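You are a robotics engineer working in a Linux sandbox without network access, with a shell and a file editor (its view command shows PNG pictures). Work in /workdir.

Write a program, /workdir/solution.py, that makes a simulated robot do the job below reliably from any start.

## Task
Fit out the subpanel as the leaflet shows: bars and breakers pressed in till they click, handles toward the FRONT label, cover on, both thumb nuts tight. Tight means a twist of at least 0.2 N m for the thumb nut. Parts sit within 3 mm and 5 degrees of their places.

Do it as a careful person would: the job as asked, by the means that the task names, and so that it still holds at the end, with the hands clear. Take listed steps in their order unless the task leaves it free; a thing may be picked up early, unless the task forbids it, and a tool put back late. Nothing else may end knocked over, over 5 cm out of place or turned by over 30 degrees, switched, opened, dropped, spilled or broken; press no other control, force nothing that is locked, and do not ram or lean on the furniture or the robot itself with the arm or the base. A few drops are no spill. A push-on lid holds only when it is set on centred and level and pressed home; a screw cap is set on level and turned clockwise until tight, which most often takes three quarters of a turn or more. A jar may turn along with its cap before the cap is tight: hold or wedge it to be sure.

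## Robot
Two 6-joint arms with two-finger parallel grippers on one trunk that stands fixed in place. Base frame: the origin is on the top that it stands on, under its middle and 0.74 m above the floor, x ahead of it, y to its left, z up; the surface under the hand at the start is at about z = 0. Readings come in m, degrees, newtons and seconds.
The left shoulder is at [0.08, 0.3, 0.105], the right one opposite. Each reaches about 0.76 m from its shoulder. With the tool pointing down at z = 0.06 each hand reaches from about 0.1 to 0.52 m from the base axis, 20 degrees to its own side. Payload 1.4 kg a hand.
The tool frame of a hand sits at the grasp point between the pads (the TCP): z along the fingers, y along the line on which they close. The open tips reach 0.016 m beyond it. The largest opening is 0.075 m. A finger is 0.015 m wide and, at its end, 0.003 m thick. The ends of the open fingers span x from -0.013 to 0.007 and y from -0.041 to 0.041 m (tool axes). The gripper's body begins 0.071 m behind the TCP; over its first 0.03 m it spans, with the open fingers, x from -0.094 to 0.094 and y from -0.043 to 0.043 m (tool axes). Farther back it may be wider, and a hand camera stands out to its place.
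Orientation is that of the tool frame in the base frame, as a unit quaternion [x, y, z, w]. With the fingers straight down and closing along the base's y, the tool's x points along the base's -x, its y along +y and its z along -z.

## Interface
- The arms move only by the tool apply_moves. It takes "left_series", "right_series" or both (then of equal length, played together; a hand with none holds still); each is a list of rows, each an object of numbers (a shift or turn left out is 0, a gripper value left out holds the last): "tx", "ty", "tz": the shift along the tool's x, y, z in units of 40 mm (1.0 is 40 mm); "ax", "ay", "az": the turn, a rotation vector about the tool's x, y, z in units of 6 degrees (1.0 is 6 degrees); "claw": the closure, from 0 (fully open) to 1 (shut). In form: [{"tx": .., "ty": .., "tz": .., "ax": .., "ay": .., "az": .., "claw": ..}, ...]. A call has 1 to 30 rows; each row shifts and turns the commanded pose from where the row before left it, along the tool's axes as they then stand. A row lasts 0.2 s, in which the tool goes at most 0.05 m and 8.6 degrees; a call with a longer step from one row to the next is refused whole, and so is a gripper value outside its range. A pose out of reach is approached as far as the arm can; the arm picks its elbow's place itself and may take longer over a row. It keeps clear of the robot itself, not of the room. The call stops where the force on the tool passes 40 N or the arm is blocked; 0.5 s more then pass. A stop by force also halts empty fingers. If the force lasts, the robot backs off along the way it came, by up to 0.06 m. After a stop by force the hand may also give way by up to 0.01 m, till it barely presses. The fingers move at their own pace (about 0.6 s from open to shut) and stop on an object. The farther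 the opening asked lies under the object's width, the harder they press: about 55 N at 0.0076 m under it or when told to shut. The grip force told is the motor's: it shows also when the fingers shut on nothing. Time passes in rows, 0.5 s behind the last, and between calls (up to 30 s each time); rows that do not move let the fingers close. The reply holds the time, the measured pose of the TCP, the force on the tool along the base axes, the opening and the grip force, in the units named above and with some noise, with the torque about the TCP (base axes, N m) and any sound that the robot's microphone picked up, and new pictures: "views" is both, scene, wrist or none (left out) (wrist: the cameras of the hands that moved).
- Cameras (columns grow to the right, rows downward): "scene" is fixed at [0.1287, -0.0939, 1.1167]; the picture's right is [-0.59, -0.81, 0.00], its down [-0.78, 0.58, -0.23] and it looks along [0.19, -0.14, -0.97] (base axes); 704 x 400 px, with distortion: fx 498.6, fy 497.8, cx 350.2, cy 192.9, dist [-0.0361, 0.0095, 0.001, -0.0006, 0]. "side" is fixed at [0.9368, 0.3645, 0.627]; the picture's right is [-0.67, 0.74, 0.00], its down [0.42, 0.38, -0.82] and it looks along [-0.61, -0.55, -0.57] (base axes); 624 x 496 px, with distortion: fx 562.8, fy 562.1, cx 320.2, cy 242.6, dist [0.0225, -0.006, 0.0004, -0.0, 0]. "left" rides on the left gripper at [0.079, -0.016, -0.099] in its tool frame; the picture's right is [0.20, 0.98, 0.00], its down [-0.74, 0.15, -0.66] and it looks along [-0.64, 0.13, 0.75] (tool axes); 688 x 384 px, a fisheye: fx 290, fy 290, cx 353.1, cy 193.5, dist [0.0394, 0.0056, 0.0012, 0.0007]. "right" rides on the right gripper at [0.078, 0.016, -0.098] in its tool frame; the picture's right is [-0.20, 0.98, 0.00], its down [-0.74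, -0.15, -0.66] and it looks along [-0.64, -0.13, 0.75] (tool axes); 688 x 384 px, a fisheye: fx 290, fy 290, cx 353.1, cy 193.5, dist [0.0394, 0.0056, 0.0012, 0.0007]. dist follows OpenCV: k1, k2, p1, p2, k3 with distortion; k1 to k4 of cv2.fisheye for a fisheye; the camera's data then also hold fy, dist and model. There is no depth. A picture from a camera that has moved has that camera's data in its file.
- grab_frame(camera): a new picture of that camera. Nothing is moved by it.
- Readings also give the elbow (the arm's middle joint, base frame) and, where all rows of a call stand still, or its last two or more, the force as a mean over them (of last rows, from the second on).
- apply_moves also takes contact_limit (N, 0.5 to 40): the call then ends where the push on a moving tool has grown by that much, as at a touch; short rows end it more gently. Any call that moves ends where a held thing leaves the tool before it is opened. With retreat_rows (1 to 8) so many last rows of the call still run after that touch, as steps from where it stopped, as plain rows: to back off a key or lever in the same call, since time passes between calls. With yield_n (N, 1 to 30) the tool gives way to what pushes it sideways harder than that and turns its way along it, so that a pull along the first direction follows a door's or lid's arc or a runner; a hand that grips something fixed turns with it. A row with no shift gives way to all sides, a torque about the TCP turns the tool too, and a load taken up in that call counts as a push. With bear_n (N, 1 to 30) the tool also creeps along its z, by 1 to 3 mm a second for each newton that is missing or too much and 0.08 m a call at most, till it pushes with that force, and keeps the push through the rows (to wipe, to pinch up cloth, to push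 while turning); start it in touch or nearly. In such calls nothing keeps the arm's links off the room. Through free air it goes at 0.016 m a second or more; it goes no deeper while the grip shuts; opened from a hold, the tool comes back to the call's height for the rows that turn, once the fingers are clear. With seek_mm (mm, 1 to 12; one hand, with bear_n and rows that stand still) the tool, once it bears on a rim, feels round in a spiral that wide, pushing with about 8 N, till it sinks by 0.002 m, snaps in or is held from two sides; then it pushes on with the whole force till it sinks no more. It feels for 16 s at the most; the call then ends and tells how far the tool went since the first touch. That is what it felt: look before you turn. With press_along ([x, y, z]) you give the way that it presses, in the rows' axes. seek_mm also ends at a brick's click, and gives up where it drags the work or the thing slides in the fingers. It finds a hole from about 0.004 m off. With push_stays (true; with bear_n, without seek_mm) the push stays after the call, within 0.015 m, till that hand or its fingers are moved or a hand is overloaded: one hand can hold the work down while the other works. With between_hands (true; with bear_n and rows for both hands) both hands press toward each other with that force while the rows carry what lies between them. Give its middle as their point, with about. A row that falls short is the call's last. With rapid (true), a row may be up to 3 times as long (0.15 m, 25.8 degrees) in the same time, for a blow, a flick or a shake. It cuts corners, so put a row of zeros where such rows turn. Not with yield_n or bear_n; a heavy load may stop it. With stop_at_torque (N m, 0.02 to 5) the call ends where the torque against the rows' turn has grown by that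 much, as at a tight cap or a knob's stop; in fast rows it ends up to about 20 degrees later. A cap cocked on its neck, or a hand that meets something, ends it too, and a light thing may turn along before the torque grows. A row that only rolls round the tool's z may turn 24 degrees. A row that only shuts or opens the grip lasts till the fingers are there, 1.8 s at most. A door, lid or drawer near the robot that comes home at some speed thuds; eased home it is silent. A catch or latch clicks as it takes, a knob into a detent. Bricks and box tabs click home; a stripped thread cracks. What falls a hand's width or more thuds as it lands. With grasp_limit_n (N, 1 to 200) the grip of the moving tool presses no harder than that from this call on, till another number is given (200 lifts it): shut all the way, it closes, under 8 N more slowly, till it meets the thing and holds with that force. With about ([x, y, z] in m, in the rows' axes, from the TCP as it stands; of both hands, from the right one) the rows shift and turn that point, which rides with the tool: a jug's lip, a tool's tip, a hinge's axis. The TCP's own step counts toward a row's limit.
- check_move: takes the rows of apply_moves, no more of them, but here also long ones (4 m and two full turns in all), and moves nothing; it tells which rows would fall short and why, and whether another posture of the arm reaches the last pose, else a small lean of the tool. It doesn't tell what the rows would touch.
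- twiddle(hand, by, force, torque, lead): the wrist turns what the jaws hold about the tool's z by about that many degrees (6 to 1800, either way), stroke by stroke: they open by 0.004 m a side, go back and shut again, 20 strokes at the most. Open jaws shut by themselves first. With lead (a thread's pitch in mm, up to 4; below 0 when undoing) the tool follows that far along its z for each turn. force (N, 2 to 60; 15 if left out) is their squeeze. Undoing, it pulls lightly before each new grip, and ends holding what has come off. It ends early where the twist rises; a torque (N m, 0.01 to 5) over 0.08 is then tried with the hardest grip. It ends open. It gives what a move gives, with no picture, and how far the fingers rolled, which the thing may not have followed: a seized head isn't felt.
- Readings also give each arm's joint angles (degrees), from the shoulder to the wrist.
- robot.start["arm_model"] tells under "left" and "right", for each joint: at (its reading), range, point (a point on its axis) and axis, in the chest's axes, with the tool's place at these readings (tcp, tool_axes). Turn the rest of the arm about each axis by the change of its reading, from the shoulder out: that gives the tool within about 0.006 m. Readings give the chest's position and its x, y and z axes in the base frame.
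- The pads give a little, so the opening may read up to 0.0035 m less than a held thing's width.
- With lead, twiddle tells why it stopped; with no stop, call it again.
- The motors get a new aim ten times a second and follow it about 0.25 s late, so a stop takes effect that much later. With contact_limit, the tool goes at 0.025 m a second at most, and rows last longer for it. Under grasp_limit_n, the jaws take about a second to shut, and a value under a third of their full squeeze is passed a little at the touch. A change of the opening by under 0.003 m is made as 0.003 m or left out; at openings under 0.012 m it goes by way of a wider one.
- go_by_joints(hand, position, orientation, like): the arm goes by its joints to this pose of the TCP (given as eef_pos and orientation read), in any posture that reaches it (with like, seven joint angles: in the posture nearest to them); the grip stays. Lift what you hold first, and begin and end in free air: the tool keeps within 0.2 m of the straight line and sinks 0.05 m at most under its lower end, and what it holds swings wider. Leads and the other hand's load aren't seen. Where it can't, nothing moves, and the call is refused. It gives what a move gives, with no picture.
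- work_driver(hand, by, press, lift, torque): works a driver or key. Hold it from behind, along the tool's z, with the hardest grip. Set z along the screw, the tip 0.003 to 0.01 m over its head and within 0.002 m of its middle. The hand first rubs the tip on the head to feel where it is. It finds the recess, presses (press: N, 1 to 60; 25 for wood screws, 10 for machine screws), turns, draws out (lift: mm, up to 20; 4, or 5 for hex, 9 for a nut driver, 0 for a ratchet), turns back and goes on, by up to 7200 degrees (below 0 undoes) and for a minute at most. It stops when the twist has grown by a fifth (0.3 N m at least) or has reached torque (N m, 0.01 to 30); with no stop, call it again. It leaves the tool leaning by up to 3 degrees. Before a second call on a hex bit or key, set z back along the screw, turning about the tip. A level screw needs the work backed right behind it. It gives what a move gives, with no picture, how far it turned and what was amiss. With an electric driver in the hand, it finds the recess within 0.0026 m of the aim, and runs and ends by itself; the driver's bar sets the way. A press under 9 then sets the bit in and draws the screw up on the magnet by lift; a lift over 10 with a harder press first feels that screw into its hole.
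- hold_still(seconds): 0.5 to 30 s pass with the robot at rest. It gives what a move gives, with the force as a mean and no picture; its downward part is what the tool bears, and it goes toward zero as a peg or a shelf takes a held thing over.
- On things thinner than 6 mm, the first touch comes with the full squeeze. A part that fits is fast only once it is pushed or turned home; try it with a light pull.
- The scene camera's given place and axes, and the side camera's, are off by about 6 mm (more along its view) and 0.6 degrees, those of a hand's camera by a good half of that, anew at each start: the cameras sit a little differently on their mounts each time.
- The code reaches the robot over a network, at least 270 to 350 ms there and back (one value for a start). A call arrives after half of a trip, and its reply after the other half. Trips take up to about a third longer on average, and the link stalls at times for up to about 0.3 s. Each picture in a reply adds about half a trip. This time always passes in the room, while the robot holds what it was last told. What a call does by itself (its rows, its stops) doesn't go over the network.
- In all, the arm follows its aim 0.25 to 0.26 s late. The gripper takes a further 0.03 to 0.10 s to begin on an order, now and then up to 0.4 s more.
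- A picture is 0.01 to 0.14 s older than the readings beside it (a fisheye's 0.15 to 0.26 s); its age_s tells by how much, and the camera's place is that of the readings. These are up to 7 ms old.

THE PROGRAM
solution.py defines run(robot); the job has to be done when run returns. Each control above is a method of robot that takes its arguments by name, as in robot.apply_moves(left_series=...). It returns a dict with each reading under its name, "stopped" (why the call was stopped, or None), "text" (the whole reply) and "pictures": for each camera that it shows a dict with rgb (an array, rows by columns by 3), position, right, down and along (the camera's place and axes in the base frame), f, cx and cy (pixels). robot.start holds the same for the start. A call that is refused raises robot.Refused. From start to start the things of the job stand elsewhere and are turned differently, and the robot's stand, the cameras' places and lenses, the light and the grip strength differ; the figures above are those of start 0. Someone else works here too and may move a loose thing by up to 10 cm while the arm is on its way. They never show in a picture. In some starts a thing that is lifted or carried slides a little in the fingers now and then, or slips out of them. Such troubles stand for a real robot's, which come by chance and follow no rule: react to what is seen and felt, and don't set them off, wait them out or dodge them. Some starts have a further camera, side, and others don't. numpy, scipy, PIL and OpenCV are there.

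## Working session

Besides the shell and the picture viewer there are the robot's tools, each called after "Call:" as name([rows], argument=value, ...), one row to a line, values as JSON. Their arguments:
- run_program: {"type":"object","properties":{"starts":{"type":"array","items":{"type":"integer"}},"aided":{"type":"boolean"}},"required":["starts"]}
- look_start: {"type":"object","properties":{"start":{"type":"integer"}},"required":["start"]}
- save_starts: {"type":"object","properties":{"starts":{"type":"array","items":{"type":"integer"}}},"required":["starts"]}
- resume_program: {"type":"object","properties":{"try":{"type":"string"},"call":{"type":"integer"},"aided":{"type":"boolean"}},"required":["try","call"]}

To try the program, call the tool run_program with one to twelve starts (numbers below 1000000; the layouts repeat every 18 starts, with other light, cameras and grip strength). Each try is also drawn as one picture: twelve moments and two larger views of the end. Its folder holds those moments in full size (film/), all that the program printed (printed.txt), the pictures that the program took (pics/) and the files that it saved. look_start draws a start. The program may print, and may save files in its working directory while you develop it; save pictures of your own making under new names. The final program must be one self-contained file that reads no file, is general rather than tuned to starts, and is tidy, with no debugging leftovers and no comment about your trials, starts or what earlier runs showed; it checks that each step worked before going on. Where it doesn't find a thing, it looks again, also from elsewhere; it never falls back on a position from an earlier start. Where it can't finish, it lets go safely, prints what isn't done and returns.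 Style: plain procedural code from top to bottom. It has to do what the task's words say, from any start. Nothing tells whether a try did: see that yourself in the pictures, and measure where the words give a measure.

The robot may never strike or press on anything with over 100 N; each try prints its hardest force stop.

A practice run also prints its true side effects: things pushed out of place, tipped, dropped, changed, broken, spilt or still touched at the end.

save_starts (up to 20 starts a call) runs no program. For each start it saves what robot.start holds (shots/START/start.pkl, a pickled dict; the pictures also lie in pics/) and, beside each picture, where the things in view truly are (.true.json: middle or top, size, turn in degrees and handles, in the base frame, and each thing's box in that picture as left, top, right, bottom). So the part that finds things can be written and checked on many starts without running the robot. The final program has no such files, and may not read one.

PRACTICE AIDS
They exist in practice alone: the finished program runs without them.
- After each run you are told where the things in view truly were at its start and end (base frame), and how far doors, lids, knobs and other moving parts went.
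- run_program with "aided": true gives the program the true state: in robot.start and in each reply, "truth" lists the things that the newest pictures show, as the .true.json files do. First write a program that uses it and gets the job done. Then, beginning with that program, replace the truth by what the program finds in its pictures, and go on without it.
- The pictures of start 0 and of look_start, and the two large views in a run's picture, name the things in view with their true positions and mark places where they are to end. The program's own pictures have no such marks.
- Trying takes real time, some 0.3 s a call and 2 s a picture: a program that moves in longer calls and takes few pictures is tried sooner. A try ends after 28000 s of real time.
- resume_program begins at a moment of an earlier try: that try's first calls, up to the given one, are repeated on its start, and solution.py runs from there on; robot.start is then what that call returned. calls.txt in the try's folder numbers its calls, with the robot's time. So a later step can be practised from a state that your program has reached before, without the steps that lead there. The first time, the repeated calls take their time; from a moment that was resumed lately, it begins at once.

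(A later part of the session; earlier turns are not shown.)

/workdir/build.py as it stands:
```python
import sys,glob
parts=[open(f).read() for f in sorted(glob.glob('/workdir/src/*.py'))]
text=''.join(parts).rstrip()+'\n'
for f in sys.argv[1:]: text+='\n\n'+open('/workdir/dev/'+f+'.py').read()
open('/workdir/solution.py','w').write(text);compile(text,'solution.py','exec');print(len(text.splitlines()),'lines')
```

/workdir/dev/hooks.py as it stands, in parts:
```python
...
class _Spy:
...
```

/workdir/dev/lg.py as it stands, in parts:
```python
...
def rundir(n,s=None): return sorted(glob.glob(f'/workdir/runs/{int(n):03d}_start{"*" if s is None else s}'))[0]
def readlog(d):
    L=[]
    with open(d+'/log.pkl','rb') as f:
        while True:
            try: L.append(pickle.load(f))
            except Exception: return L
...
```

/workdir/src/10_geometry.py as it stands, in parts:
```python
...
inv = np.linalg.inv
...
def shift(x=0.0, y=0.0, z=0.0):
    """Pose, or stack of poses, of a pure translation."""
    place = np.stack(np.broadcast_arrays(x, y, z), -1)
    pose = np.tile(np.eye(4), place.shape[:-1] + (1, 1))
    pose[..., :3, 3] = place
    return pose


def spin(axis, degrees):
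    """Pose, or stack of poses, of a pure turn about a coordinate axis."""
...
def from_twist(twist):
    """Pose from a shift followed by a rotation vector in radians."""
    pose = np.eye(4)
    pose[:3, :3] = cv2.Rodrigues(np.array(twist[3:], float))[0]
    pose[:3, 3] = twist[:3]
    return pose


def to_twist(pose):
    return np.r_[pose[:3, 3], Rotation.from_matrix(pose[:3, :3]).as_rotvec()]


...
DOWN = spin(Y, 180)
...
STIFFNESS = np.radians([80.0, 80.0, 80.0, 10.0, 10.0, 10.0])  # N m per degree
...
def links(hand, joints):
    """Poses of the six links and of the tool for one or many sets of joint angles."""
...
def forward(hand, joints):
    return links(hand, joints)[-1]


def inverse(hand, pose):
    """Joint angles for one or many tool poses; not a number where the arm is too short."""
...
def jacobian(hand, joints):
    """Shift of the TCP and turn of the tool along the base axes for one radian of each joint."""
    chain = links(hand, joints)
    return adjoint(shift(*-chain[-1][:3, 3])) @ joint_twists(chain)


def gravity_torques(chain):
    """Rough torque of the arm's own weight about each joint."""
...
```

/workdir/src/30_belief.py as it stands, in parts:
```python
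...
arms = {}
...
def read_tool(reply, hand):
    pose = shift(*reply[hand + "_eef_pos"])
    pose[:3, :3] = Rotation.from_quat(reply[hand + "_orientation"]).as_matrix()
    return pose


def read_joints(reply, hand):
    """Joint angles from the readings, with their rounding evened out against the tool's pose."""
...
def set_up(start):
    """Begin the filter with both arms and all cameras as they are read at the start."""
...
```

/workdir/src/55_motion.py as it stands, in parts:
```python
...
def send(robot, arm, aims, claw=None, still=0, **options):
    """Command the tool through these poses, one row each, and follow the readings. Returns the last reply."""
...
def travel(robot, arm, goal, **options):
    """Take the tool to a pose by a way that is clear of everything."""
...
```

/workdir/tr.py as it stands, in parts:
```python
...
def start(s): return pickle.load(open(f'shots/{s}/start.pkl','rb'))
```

View /workdir/v/m1.png

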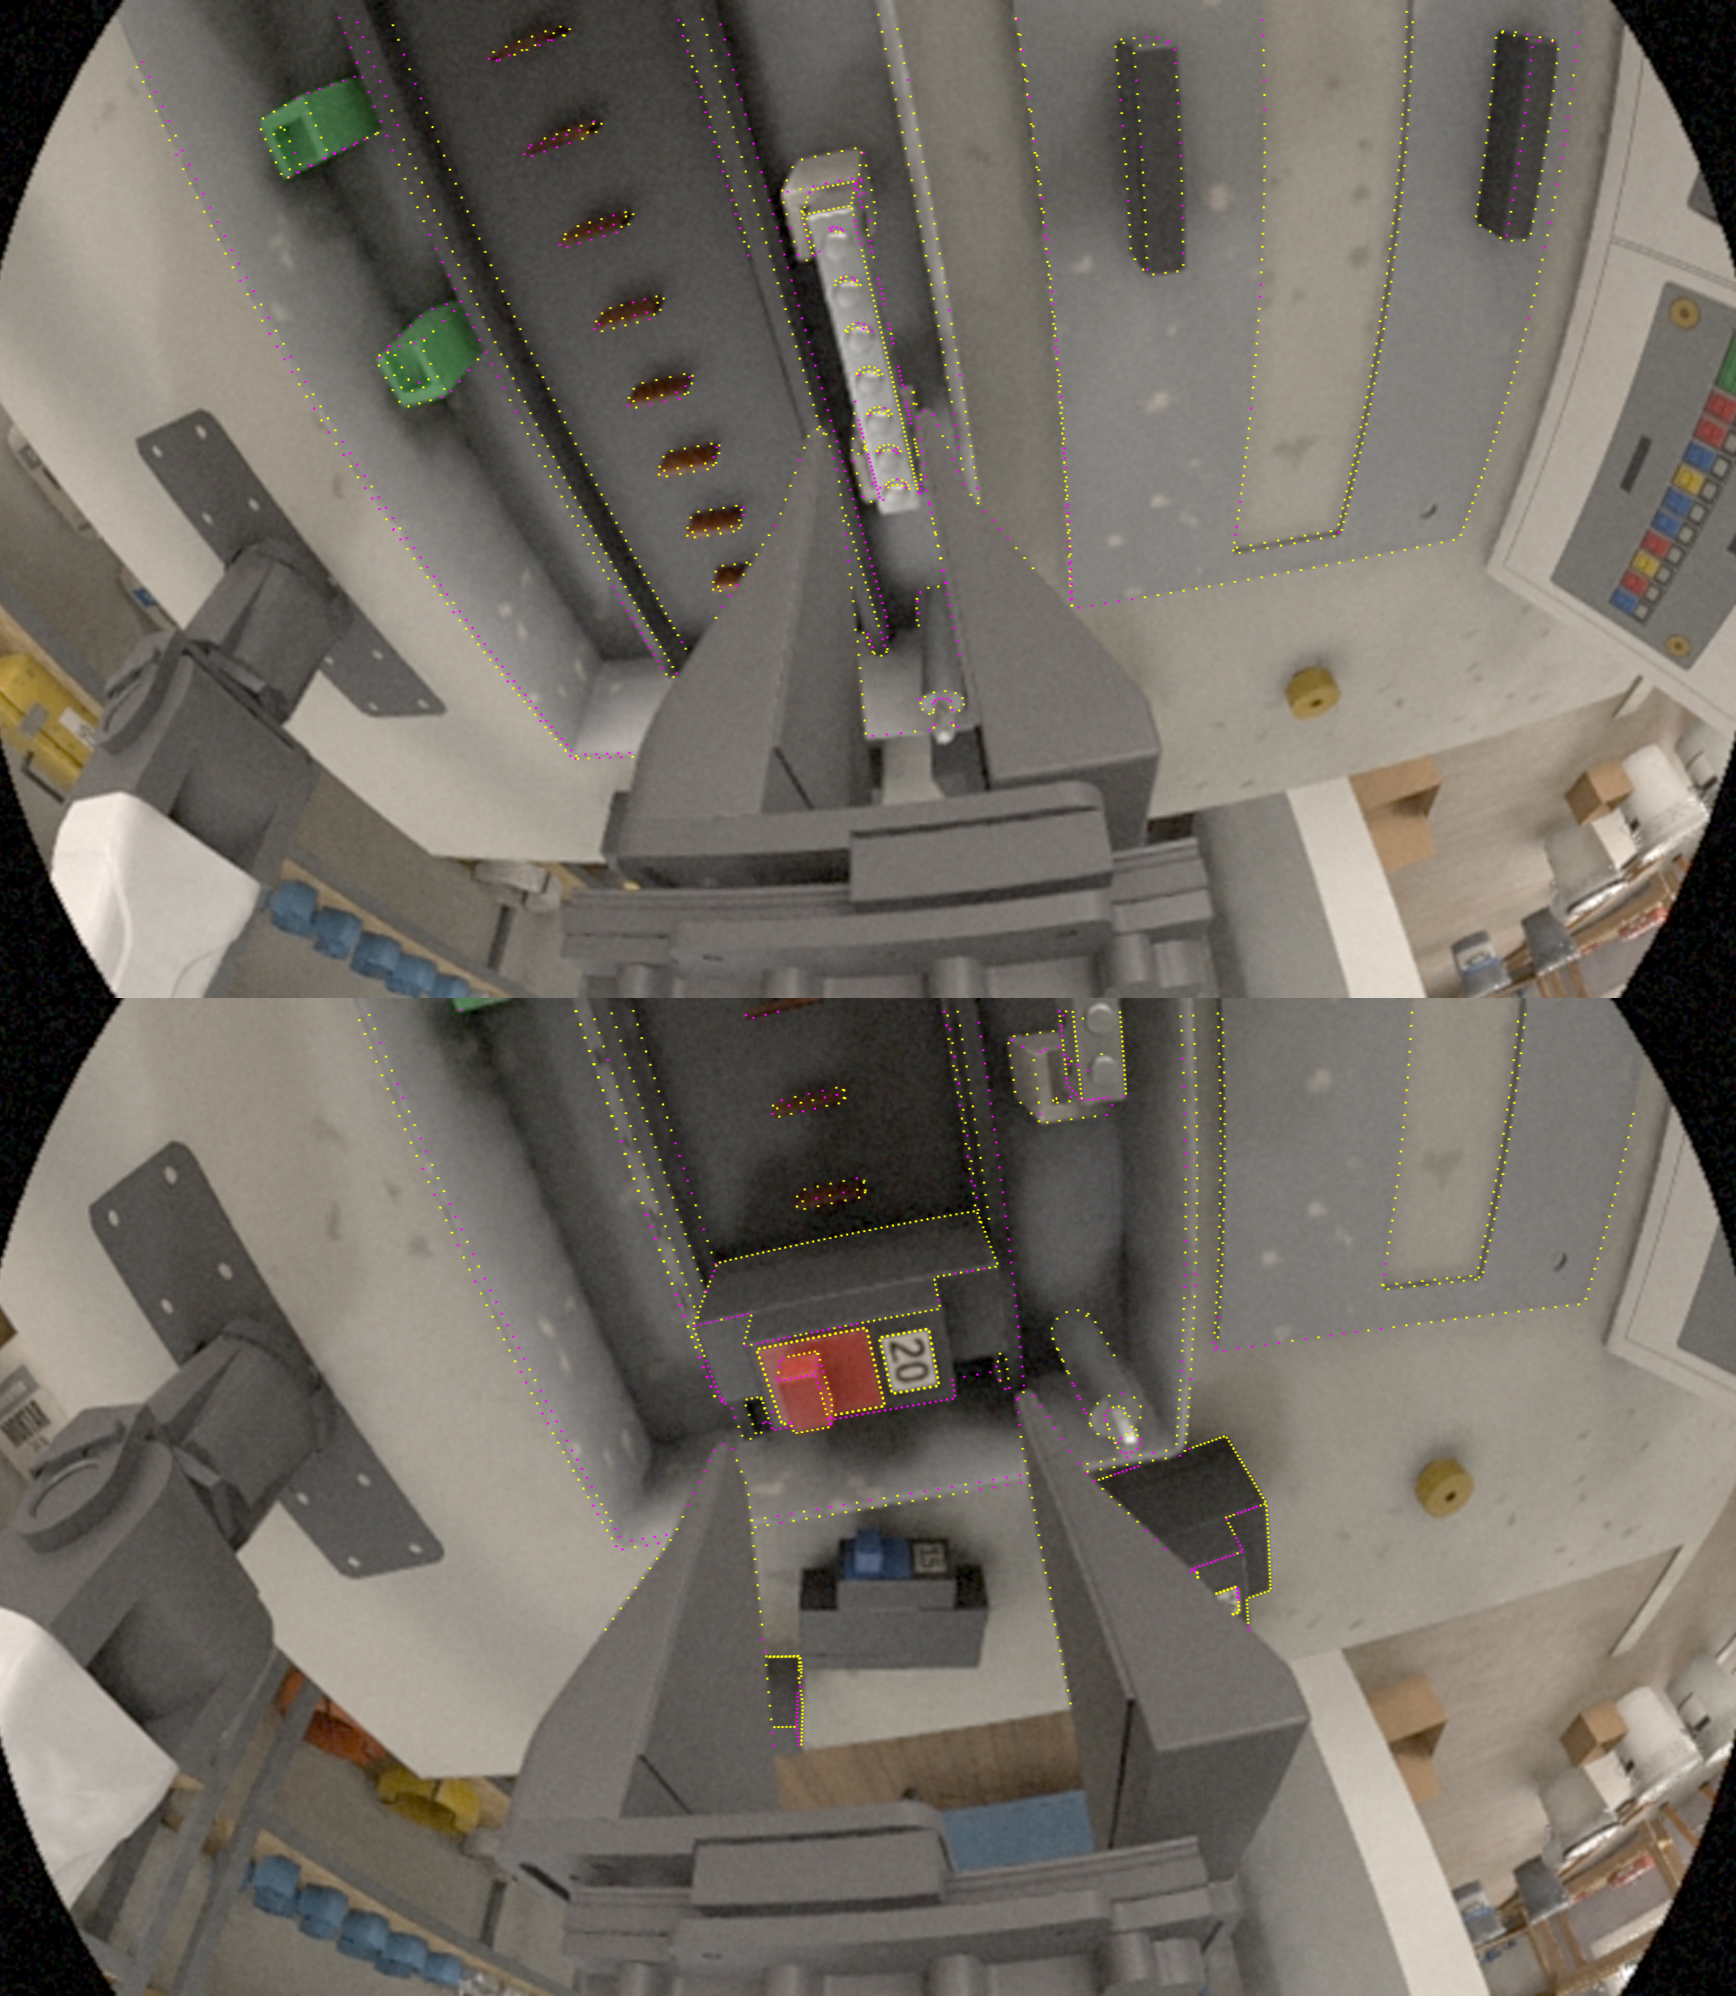

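```bash
cd /workdir; cat > dev/track.py <<'E'
exec(open('/workdir/dev/lg.py').read().split("if __name__")[0])
def track(d,hand='right'):
    L=readlog(d);s=int(d.split('start')[1]);R=[]
    st=[e for e in L if e[0]=='start'];st=st[0][1] if st else start(s)
    aim=read_tool(st,hand);q0=read_joints(st,hand)
    for e in L:
        if e[0]!='call' or hand+'_eef_pos' not in e[4]: continue
        rows=e[3].get(hand+'_series',[]);C=[inverse(hand,aim)]
        for r in rows:
            aim=aim@from_twist(np.r_[[r.get(k,0)*.04 for k in('tx','ty','tz')],np.radians([r.get(k,0)*6 for k in('ax','ay','az')])]);C.append(inverse(hand,aim))
        q=read_joints(e[4],hand)
        if rows: R.append(dict(n=e[1],cmd=C[-1],q=q,dq=q-q0,C=np.array(C),w=e[4][hand+'_width'],g=e[4][hand+'_finger_force'],tau=gravity_torques(links(hand,q))))
        q0=q
        if e[4]['stopped']: aim=read_tool(e[4],hand)
    return R
if __name__=='__main__':
    for r in track(rundir(sys.argv[1])):
        if np.abs(r['dq']).max()>.3 and np.abs(r['cmd']-r['q']).max()<1.5: print(r['n'],len(r['C'])-1,'H' if r['g']>9 else ' ',' '.join(f"{'+' if a>.05 else '-' if a<-.05 else '0'}{'*' if abs(b)<.15 else ' '}{e:5.2f}" for a,b,e in zip(r['dq'],r['dq'],r['cmd']-r['q'])),r['tau'][1:5].round(1))
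E
python dev/track.py 10
```

```text
1 8   + -0.09 - -0.64 +  0.77 + -0.29 + -0.13 +  0.13 [ 3.9  4.8 -0.1  0. ]
3 11   +  0.28 +  0.21 - -0.19 + -0.21 +* 0.04 - -0.24 [ 5.1  4.8 -0.2  0.1]
5 19   - -0.23 -  0.01 + -0.17 -  0.02 0* 0.07 +  0.04 [ 4.9  4.8 -0.2 -0.1]
7 9   - -0.09 +  0.02 -  0.99 + -0.72 -  0.03 +  0.33 [10.2  4.8 -0.1 -0.1]
9 2   -*-0.13 +  0.37 +  0.83 - -0.43 0*-0.04 +  0.33 [10.2  4.8 -0.1 -0.1]
11 1   0*-0.19 -*-0.51 +  1.05 - -0.79 0* 0.21 0*-0.12 [10.2  4.8 -0.1 -0.1]
12 5   0*-0.24 0* 0.64 +  0.23 - -0.02 0* 0.26 0*-0.28 [10.2  4.8 -0.1 -0.1]
14 2 H + -0.19 -*-1.22 - -0.35 +  0.22 -* 0.13 +* 0.08 [10.2  4.8 -0.1 -0.1]
16 11 H +  0.24 -  0.20 + -0.01 - -0.13 +  0.01 +  0.37 [ 6.   4.8 -0.1 -0.1]
18 4 H - -0.25 +  0.43 +  0.01 -  0.05 +  0.64 - -0.24 [ 6.2  4.7 -0.1 -0.1]
20 2 H - -0.18 +  0.08 +  0.54 - -0.30 +  0.75 -*-0.21 [ 6.3  4.7 -0.1 -0.1]
22 1 H +* 0.07 -* 0.30 +  0.19 - -0.06 +  0.67 0* 0.17 [ 6.3  4.6 -0.1 -0.1]
24 4 H 0* 0.19 0* 0.81 +  0.78 - -1.21 0* 0.31 0* 0.24 [ 6.3  4.6 -0.1 -0.1]
30 4 H +*-0.14 -  0.32 - -0.46 - -0.52 +  0.59 0*-0.19 [ 6.3  4.6 -0.1 -0.1]
32 3 H 0*-0.05 0* 0.16 - -0.36 +  0.03 +  0.61 0*-0.30 [ 6.3  4.7 -0.1 -0.1]
34 1 H 0*-0.19 -* 0.55 0* 0.94 +*-0.57 + -0.02 0*-0.30 [ 6.3  4.6 -0.1 -0.1]
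35 3   0*-0.19 0* 0.53 +  0.63 - -0.01 -* 0.06 0*-0.30 [ 6.3  4.6 -0.1 -0.1]
36 4   +*-0.13 - -0.87 - -0.14 + -0.01 +  0.33 0* 0.04 [ 6.3  4.8 -0.1 -0.1]
38 7   - -0.05 - -0.17 + -0.09 +  0.35 - -0.21 - -0.18 [ 4.4  4.8 -0.1 -0.1]
40 2   - -0.28 +  0.48 +  0.08 -  0.04 0* 0.04 - -0.42 [ 4.4  4.7 -0.1 -0.1]
42 1   - -0.21 +  0.29 +  0.33 - -0.36 - -0.06 -*-0.46 [ 4.6  4.6 -0.2 -0.1]
43 2   0*-0.00 +  0.37 +  0.22 - -0.23 0*-0.21 - -0.17 [ 4.6  4.6 -0.1 -0.1]
45 2 H +*-0.14 - -0.65 - -0.68 +  0.34 -* 0.17 +*-0.28 [ 4.5  4.7 -0.1 -0.1]
47 6 H +  0.26 - -0.84 -  0.18 + -0.11 -*-0.04 +  0.55 [ 4.3  4.8 -0.1 -0.1]
49 5 H +  0.06 - -0.52 +  0.09 - -0.25 -  0.06 +  0.40 [ 4.2  4.8 -0.1 -0.1]
51 4 H +*-0.03 +  0.13 +  0.25 - -0.28 0* 0.27 +  0.22 [ 4.3  4.8 -0.1 -0.1]
53 2 H 0*-0.27 +  0.18 + -0.10 -  0.07 -* 0.10 0*-0.30 [ 4.3  4.7 -0.1 -0.1]
55 8 H - -0.27 +  0.24 +  0.27 - -0.37 0* 0.44 - -0.37 [ 4.4  4.7 -0.1 -0.1]
59 1 H 0* 0.17 - -0.54 + -0.14 -  0.02 +  0.09 -* 0.20 [ 4.3  4.7 -0.1 -0.1]
63 1 H -  0.36 - -0.60 0* 0.01 0*-0.26 +  0.10 -* 0.17 [ 4.3  4.7 -0.1 -0.1]
64 3   0* 0.33 - -0.39 +*-0.06 -  0.32 0* 0.14 0* 0.15 [ 4.3  4.7 -0.1 -0.1]
65 4   + -0.23 - -0.82 - -0.55 +  0.46 0* 0.26 +*-0.09 [ 4.3  4.8 -0.1 -0.1]
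```

```bash
cd /workdir; cat > /tmp/a.py <<'E'
exec(open('/workdir/dev/track.py').read().split("if __name__=='__main__':\n    for r")[0])
d=rundir(10);L={e[1]:e[4] for e in readlog(d) if e[0]=='call'}
for r in track(d)[:62]:
    R=L[r['n']];F=R.get('right_mean force',R['right_force']);w=np.r_[F,R['right_wrist_torque']];J=jacobian('right',r['q'])
    e=-(J.T@w)/STIFFNESS;P=forward('right',r['cmd']);Q=forward('right',r['q'])
    print(r['n'],len(r['C'])-1,'M' if 'right_mean force' in R else ' ',(r['cmd']-r['q']).round(2)[:4],e.round(2)[:4],((P[:3,3]-Q[:3,3])*1000).round(1),(r['C'][-1]-r['C'][-2]).round(1)[1:4])
E
python /tmp/a.py | awk 'NR<26 || NR>36'
```

```text
1 8   [-0.09 -0.64  0.77 -0.29] [-0.05 -0.01  0.28  2.1 ] [-2.3 -0.3 -1. ] [-0.1 -0.2  0.2]
2 1 M [-0.14 -0.65  0.78 -0.28] [0.01 0.06 0.22 1.02] [-2.4 -0.4 -1. ] [0. 0. 0.]
3 11   [ 0.28  0.21 -0.19 -0.21] [ 0.1  -0.21 -0.37 -1.02] [ 1.6  1.8 -0.3] [-0.1  0.1 -0.2]
4 1 M [ 0.29  0.23 -0.2  -0.19] [ 0.06 -0.05 -0.24 -1.28] [ 1.5  1.8 -0.3] [0. 0. 0.]
5 19   [-0.23  0.01 -0.17  0.02] [ 0.08 -0.03  0.04  0.78] [ 0.7 -0.8  0.7] [ 0.4 -0.3  0.1]
6 1 M [-0.23  0.01 -0.17  0.02] [-0.09 -0.04 -0.11 -0.54] [ 0.7 -0.8  0.7] [0. 0. 0.]
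7 9   [-0.09  0.02  0.99 -0.72] [0.07 0.21 0.34 1.87] [-0.8 -0.2 -4.3] [-1.2  5.6 -4.6]
8 1 M [-0.11  0.    0.96 -0.72] [-0.06  0.15  0.13  0.41] [-0.7 -0.3 -4.1] [-0.  0. -0.]
9 2   [-0.13  0.37  0.83 -0.43] [-0.24 -0.21 -0.66 -4.58] [-2.3  0.1 -6. ] [ 0.8  3.  -2.8]
10 1 M [-0.17  0.37  0.84 -0.44] [-0.02  0.07 -0.07 -1.03] [-2.3  0.1 -6. ] [0. 0. 0.]
11 1   [-0.19 -0.51  1.05 -0.79] [-0.19 -0.14 -0.2  -1.04] [-1.2 -0.3 -0.8] [-1.   2.8 -3.2]
12 5   [-0.24  0.64  0.23 -0.02] [0.12 0.3  0.4  1.85] [-2.3 -0.  -5.1] [ 0.1  0.2 -0.3]
13 4 M [-0.19  0.55  0.23 -0.11] [-0.07  0.15 -0.17 -2.07] [-1.8 -0.1 -4.6] [0. 0. 0.]
14 2   [-0.19 -1.22 -0.35  0.22] [ 0.07 -0.09  0.42  4.16] [ 1.4 -1.8 10. ] [-0.4 -3.6  4. ]
15 1 M [-0.14 -1.12 -0.32  0.21] [ 0.04 -0.32 -0.05  1.26] [ 1.4 -1.4  9.2] [0. 0. 0.]
16 11   [ 0.24  0.2  -0.01 -0.13] [ 0.07  0.08  0.06 -0.23] [ 0.5  1.3 -1. ] [ 1.2  2.3 -2.6]
17 1 M [ 0.29  0.18  0.02 -0.17] [0.06 0.06 0.11 0.26] [ 0.5  1.5 -1. ] [0. 0. 0.]
18 4   [-0.25  0.43  0.01  0.05] [0.22 0.13 0.18 0.35] [-0.5  0.5 -1.6] [ 0.4  0.2 -0.4]
19 1 M [-0.17  0.4   0.01  0.02] [-0.01  0.04  0.01 -0.15] [-0.4  0.9 -1.5] [0. 0. 0.]
20 2   [-0.18  0.08  0.54 -0.3 ] [ 0.07 -0.19 -0.42 -1.9 ] [-1.7  1.1 -2. ] [ 0.5  0.7 -0.9]
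21 1 M [-0.12  0.07  0.47 -0.27] [-0.03  0.04  0.   -0.37] [-1.5  1.5 -1.6] [0. 0. 0.]
22 1   [ 0.07  0.3   0.19 -0.06] [-0.15 -0.03  0.08  0.7 ] [-1.   2.2 -1.6] [ 0.1  1.6 -1.8]
23 1 M [ 0.07  0.27  0.19 -0.09] [0.05 0.02 0.05 0.17] [-0.9  2.2 -1.5] [ 0.  0. -0.]
24 4 M [ 0.19  0.81  0.78 -1.21] [ 0.1   1.21  1.07 -0.01] [-0.1  1.9 -7.1] [-0.  0.  0.]
25 6 M [ 0.13  1.91  1.48 -1.58] [ 0.02  2.07  1.68 -1.39] [ -3.5  -1.8 -16.1] [0. 0. 0.]
37 1 M [-0.13 -0.86 -0.14  0.01] [-0.05 -0.13 -0.11  0.23] [0.9 0.2 5.1] [ 0. -0.  0.]
38 7   [-0.05 -0.17 -0.09  0.35] [0.1  0.15 0.57 2.8 ] [-1.4 -0.1  1. ] [-0.6  0.4 -0.1]
39 1 M [-0.06 -0.17 -0.1   0.35] [-0.04  0.06  0.28  1.76] [-1.3 -0.1  1.1] [0. 0. 0.]
40 2   [-0.28  0.48  0.08  0.04] [0.07 0.08 0.17 0.24] [-1.4 -0.5 -1.9] [ 0.8  2.4 -3. ]
41 1 M [-0.22  0.47  0.06  0.05] [-0.01  0.07  0.06 -0.32] [-1.2 -0.3 -1.8] [0. 0. 0.]
42 1   [-0.21  0.29  0.33 -0.36] [-0.01  0.18  0.21 -0.03] [-1.2 -0.6 -2.4] [ 1.3  2.5 -3.5]
43 2   [-0.    0.37  0.22 -0.23] [0.13 0.19 0.33 0.79] [-0.9 -0.2 -2.4] [ 0.1  0.8 -1.1]
44 4 M [ 0.08  0.34  0.23 -0.19] [-0.07  0.2   0.17 -1.09] [-1.1 -0.1 -2.4] [0. 0. 0.]
45 2   [-0.14 -0.65 -0.68  0.34] [-0.19 -0.32 -0.4  -0.15] [ 1.6 -1.3  5.2] [-0.8 -3.5  4.3]
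46 1 M [-0.15 -0.65 -0.7   0.39] [-0.07 -0.3  -0.24  1.05] [ 1.4 -1.3  5.3] [-0.  0.  0.]
47 6   [ 0.26 -0.84  0.18 -0.11] [-0.   -0.06  0.16  1.64] [-0.3  1.1  2.3] [-0.2  2.3 -2.4]
48 1 M [ 0.25 -0.87  0.06 -0.11] [ 0.1  -0.12  0.11  1.8 ] [0.2 0.8 2.9] [0. 0. 0.]
49 5   [ 0.06 -0.52  0.09 -0.25] [ 0.13 -0.1   0.29  2.51] [0.9 0.3 1.5] [-0.   0.7 -0.7]
50 1 M [ 0.05 -0.53  0.1  -0.3 ] [ 0.11 -0.15  0.05  1.59] [1.1 0.2 1.4] [0. 0. 0.]
51 4   [-0.03  0.13  0.25 -0.28] [0.11 0.02 0.06 0.31] [ 0.3  0.7 -1.4] [ 0.1  0.6 -0.7]
52 1 M [-0.05  0.14  0.19 -0.19] [-0.01 -0.07 -0.05  0.1 ] [ 0.2  0.6 -1.2] [0. 0. 0.]
53 2   [-0.27  0.18 -0.1   0.07] [ 0.1  -0.14 -0.2  -0.5 ] [-0.1 -0.8 -0.2] [ 0.1  1.2 -1.4]
54 1 M [-0.27  0.18 -0.1   0.07] [-0.03 -0.08 -0.17 -0.64] [-0.1 -0.8 -0.2] [0. 0. 0.]
55 8 M [-0.27  0.24  0.27 -0.37] [0.06 0.34 0.49 0.71] [-0.1  0.2 -1.7] [0. 0. 0.]
56 4 M [-0.37  1.03  1.04 -1.03] [ 0.01  0.84  0.88 -0.81] [-2.6 -2.8 -8.6] [ 0. -0.  0.]
57 4 M [-0.27  1.7   1.85 -1.73] [ 0.02  1.61  1.64 -1.78] [ -5.5  -5.3 -15.2] [0. 0. 0.]
58 7 M [ 0.03  2.82  3.2  -2.78] [ 0.08  3.13  3.09 -3.09] [-11.6  -9.9 -26. ] [ 0. -0.  0.]
59 1   [ 0.17 -0.54 -0.14  0.02] [-0.11 -0.34  0.5   0.56] [1.3 0.7 2.6] [-3.7 -3.2  2.6]
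60 1 M [ 0.12 -0.55 -0.15  0.03] [-0.04 -0.43  0.26  1.02] [1.3 0.6 2.7] [-0.  0. -0.]
61 3 M [ 0.08 -0.45 -1.74  0.95] [-0.19 -1.02 -1.51 -0.73] [5.8 1.3 9.4] [-0.  0.  0.]
62 4 M [ 0.2   2.32  2.4  -2.13] [ 0.15  2.53  2.47 -2.96] [ -8.3  -7.3 -20.5] [0. 0. 0.]
```

```bash
cd /workdir; cat > dev/test5.py <<'E'
def run(robot):
    robot=_Spy(robot);set_up(robot.start);arm=arms['right']
    for P in (shift(.45,-.42,.14)@spin(Z,80)@DOWN,shift(.3,-.3,.14)@DOWN):
        travel(robot,arm,shift(z=.03)@P)
        for name,prof in (('one',[1]),('four',[.25,.5,.75,1]),('decay',[.5,.75,.88,.94,.97,.985,1]),('slow',np.linspace(.1,1,10))):
            E=[];U=[];rg=np.random.default_rng(1)
            for k in range(6):
                Q=shift(*rg.normal(size=3)*.004)@P;top=shift(*rg.normal(size=2)*.002,.02)@Q
                send(robot,arm,[top]);U.append(inverse('right',top)-arm['joints'])
                send(robot,arm,[top@from_twist(to_twist(inv(top)@Q)*f) for f in prof])
                E.append(np.r_[inverse('right',Q)-arm['joints'],(Q[:3,3]-forward('right',arm['joints'])[:3,3])*1000])
            print(name,'mean',np.mean(E,0),'sd',np.std(E,0),'up',np.mean(U,0)[1:4],np.std(U,0)[1:4])
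E
python build.py hooks aided test5
```

```text
987 lines
```

Call:
run_program(starts=[0])

```text
start 0: the program ran to its end; ended at 157 s after 98 calls; force stops 0; side effects: none; picture: runs/012_start0/film.png
truly, at the start (base frame, m): subpanel enclosure middle [0.296, -0.202, 0.033], turned -91.0 degrees; panel cover middle [0.497, -0.205, 0.01], turned -91.0 degrees; brass ground bar middle [0.475, 0.025, 0.008], turned -100.0 degrees; silver neutral bar middle [0.452, -0.455, 0.008], turned -91.0 degrees; green double breaker middle [0.382, -0.442, 0.033], turned -79.0 degrees; red twenty amp breaker middle [0.292, 0.017, 0.012], turned -106.0 degrees; red twenty amp breaker middle [0.265, -0.4, 0.033], turned -90.0 degrees; blue fifteen amp breaker middle [0.162, 0.014, 0.033], turned -103.0 degrees; yellow twenty five amp breaker middle [0.398, 0.004, 0.033], turned -93.0 degrees; blue fifteen amp breaker middle [0.277, -0.454, 0.012], turned -112.0 degrees; blue fifteen amp breaker middle [0.283, 0.158, 0.012], turned 73.0 degrees; red twenty amp breaker middle [0.38, 0.052, 0.033], turned -90.0 degrees; yellow twenty five amp breaker middle [0.188, -0.499, 0.033], turned -102.0 degrees; red twenty amp breaker middle [0.435, 0.167, 0.012], turned 139.0 degrees; blue fifteen amp breaker middle [0.399, -0.538, 0.033], turned -76.0 degrees; thumb nut middle [0.543, 0.07, 0.008], turned -67.0 degrees
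truly, at the end (base frame, m): subpanel enclosure middle [0.296, -0.202, 0.033], turned -91.0 degrees; panel cover middle [0.497, -0.205, 0.01], turned -91.0 degrees; brass ground bar middle [0.475, 0.025, 0.008], turned -100.0 degrees; silver neutral bar middle [0.452, -0.455, 0.008], turned -91.0 degrees; green double breaker middle [0.382, -0.442, 0.033], turned -79.0 degrees; red twenty amp breaker middle [0.292, 0.017, 0.012], turned -106.0 degrees; red twenty amp breaker middle [0.265, -0.4, 0.033], turned -90.0 degrees; blue fifteen amp breaker middle [0.162, 0.014, 0.033], turned -103.0 degrees; yellow twenty five amp breaker middle [0.398, 0.004, 0.033], turned -93.0 degrees; blue fifteen amp breaker middle [0.277, -0.454, 0.012], turned -112.0 degrees; blue fifteen amp breaker middle [0.283, 0.158, 0.012], turned 73.0 degrees; red twenty amp breaker middle [0.38, 0.052, 0.033], turned -90.0 degrees; yellow twenty five amp breaker middle [0.188, -0.499, 0.033], turned -102.0 degrees; red twenty amp breaker middle [0.435, 0.167, 0.012], turned 139.0 degrees; blue fifteen amp breaker middle [0.399, -0.538, 0.033], turned -76.0 degrees; thumb nut middle [0.543, 0.07, 0.008], turned -67.0 degrees
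one mean [ 0.15  5.98 -7.33  7.73  0.91 -0.31 -2.43  4.24 -9.55] sd [0.16 0.29 0.44 0.24 0.02 0.18 0.67 1.17 2.13] up [ 7.21 -9.93  9.05] [0.88 0.87 0.55]
four mean [ 0.07  6.15 -7.5   7.75  0.91 -0.4  -1.88  3.59 -9.84] sd [0.09 0.54 0.39 0.17 0.01 0.18 0.74 0.69 3.07] up [  7.58 -10.08   9.11] [0.84 0.76 0.33]
decay mean [  0.15   6.36  -7.58   7.71   0.91  -0.32  -1.17   4.   -10.89] sd [0.11 0.53 0.39 0.17 0.01 0.19 0.71 0.81 3.77] up [ 7.68 -9.96  9.  ] [0.64 0.47 0.19]
slow mean [  0.07   6.42  -7.7    7.76   0.92  -0.38  -1.07   3.39 -10.72] sd [0.11 0.47 0.44 0.18 0.02 0.2  0.7  0.82 2.73] up [  7.84 -10.31   9.17] [0.82 0.58 0.23]
one mean [-0.65  5.33 -6.78  7.94  1.92 -1.29 -3.15  1.83  9.82] sd [0.2  0.18 0.25 0.17 0.02 0.28 0.53 1.09 1.23] up [ 5.69 -8.19  8.56] [0.32 0.53 0.3 ]
four mean [-0.69  5.4  -6.61  7.86  1.96 -1.25 -3.5   1.81  8.8 ] sd [0.18 0.33 0.11 0.08 0.04 0.26 0.55 0.99 1.58] up [ 5.96 -8.17  8.52] [0.42 0.22 0.07]
decay mean [-0.74  5.36 -6.64  7.86  1.99 -1.33 -3.42  1.59  9.07] sd [0.09 0.3  0.15 0.07 0.02 0.2  0.33 0.52 1.37] up [ 5.9  -8.25  8.59] [0.41 0.21 0.1 ]
slow mean [-0.69  5.39 -6.67  7.87  2.   -1.27 -3.31  1.91  9.06] sd [0.13 0.28 0.11 0.08 0.02 0.21 0.53 0.73 1.25] up [ 5.96 -8.26  8.55] [0.46 0.16 0.17]
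```

```bash
cd /workdir; cat > /tmp/a.py <<'E'
exec(open('/workdir/dev/track.py').read().split("if __name__=='__main__':\n    for r")[0])
d=rundir(12);L={e[1]:e for e in readlog(d) if e[0]=='call'}
T=track(d)
for r in T[:5]+T[48:52]:
    print(r['n'],len(r['C'])-1,r['cmd'].round(1),r['q'].round(1),L[r['n']][4]['right_force'],L[r['n']][4]['stopped'],[l for l in L[r['n']][4]['text'].splitlines() if not l.startswith(('left','right_','chest','t:'))])
print(T[0]['C'].round(1))
E
python /tmp/a.py; head -c 900 runs/012_start0/calls.txt
```

```text
1 15 [-10.9  35.2  48.4  96.7  -0.2 -91. ] [-10.9  27.2  58.4  87.7  -1.  -90.1] [-3.3, 1.0, -2.2] None ['right hand out of reach, approached as far as the arm can: row 14 (row 14: joint 4 at its end (1 is at the shoulder); short by 0.005 m and 3.0 degrees)', "right joints allow a turn about the tool's z of: [0.0, -20.0]"]
2 1 [-10.2  32.4  54.3  93.3   0.  -90.2] [-10.5  26.3  62.8  85.1  -0.9 -90. ] [2.1, -0.2, 1.7] None ["right joints allow a turn about the tool's z of: [20.0, -20.0]"]
3 1 [-10.4  31.7  60.1  88.2   0.  -90.4] [-10.6  25.9  67.1  80.6  -0.9 -90.1] [1.9, 0.0, 0.7] None ["right joints allow a turn about the tool's z of: [60.0, -20.0]"]
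4 1 [-11.1  34.2  51.3  94.5   0.  -91.1] [-11.   26.1  61.2  85.7  -0.9 -90.5] [-1.9, -0.5, -1.5] None ["right joints allow a turn about the tool's z of: [10.0, -20.0]"]
5 1 [-11.2  32.2  59.1  88.7   0.  -91.2] [-11.   25.9  66.8  80.9  -0.9 -90.5] [0.9, 0.0, 0.4] None ["right joints allow a turn about the tool's z of: [60.0, -20.0]"]
49 10 [-11.2  29.3  64.6  86.1   0.  -91.2] [-11.4  23.5  71.7  78.6  -0.9 -90.9] [2.4, -0.2, 1.6] None ["right joints allow a turn about the tool's z of: [220.0, -20.0]"]
50 13 [ 0.1  8.  86.7 89.8  0.7 -0.7] [ 1.   2.5 94.3 81.2 -1.4  0.6] [0.4, -0.7, 0.5] None ["right joints allow a turn about the tool's z of: [120.0, -120.0]"]
51 1 [ 1.   2.8 93.5 83.7  0.   1. ] [  1.8  -2.5 100.6  75.7  -1.9   2.1] [0.8, -0.5, 0.2] None ["right joints allow a turn about the tool's z of: [120.0, -130.0]"]
52 1 [ 0.7  2.9 97.9 79.2  0.   0.7] [  1.5  -2.4 104.8  71.1  -1.9   2.2] [0.2, -0.1, 0.3] None ["right joints allow a turn about the tool's z of: [120.0, -130.0]"]
[[-59.    1.6 102.7  75.3  -0.4 -58.6]
 [-58.8   0.6  99.7  77.9  -0.7 -58.4]
 [-58.5   0.1  92.2  84.1  -1.  -58.2]
 [-55.4   2.4  87.9  85.7  -1.  -60.4]
 [-51.    4.6  85.3  85.6  -1.  -63.4]
 [-46.6   6.8  82.7  85.5  -1.1 -66.4]
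 [-42.1   9.1  80.   85.4  -1.1 -69.3]
 [-37.7  11.3  77.4  85.3  -1.2 -72.3]
 [-33.3  13.5  74.8  85.2  -1.2 -75.2]
 [-28.9  15.7  72.2  85.2  -1.3 -78.2]
 [-24.4  17.9  69.6  85.1  -1.3 -81.2]
 [-20.   20.1  67.   85.   -1.3 -84.1]
 [-15.6  22.4  64.3  84.9  -1.4 -87.1]
 [-11.2  24.5  61.8  84.8  -1.4 -90. ]
 [-10.7  30.9  53.8  92.   -0.6 -90.8]
 [-10.9  35.2  48.4  96.7  -0.2 -91. ]]
1 3.6 s apply_moves
2 4.6 s apply_moves
3 5.7 s apply_moves
4 6.9 s apply_moves
5 8.0 s apply_moves
6 9.2 s apply_moves
7 10.3 s apply_moves
8 11.3 s apply_moves
9 12.6 s apply_moves
10 13.9 s apply_moves
11 14.9 s apply_moves
12 16.0 s apply_moves
13 17.2 s apply_moves
14 18.3 s apply_moves
15 20.1 s apply_moves
16 21.2 s apply_moves
17 22.9 s apply_moves
18 23.9 s apply_moves
19 25.6 s apply_moves
20 26.7 s apply_moves
21 28.4 s apply_moves
22 29.5 s apply_moves
23 31.3 s apply_moves
24 32.4 s apply_moves
25 34.0 s apply_moves
26 35.2 s apply_moves
27 37.5 s apply_moves
28 38.6 s apply_moves
29 40.9 s apply_moves
30 42.0 s apply_moves
31 44.3 s apply_moves
32 45.5 s apply_moves
33 47.8 s apply_moves
34 48.9 s apply_moves
35 51.2 s apply_moves
36 52.4 s apply_moves
37 54.7 s apply_moves
38 55.8 s apply_moves
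39 58.8 s apply_moves
40 59.9 s apply_moves
41 62.8 s apply_moves
42 63.9 s app
```

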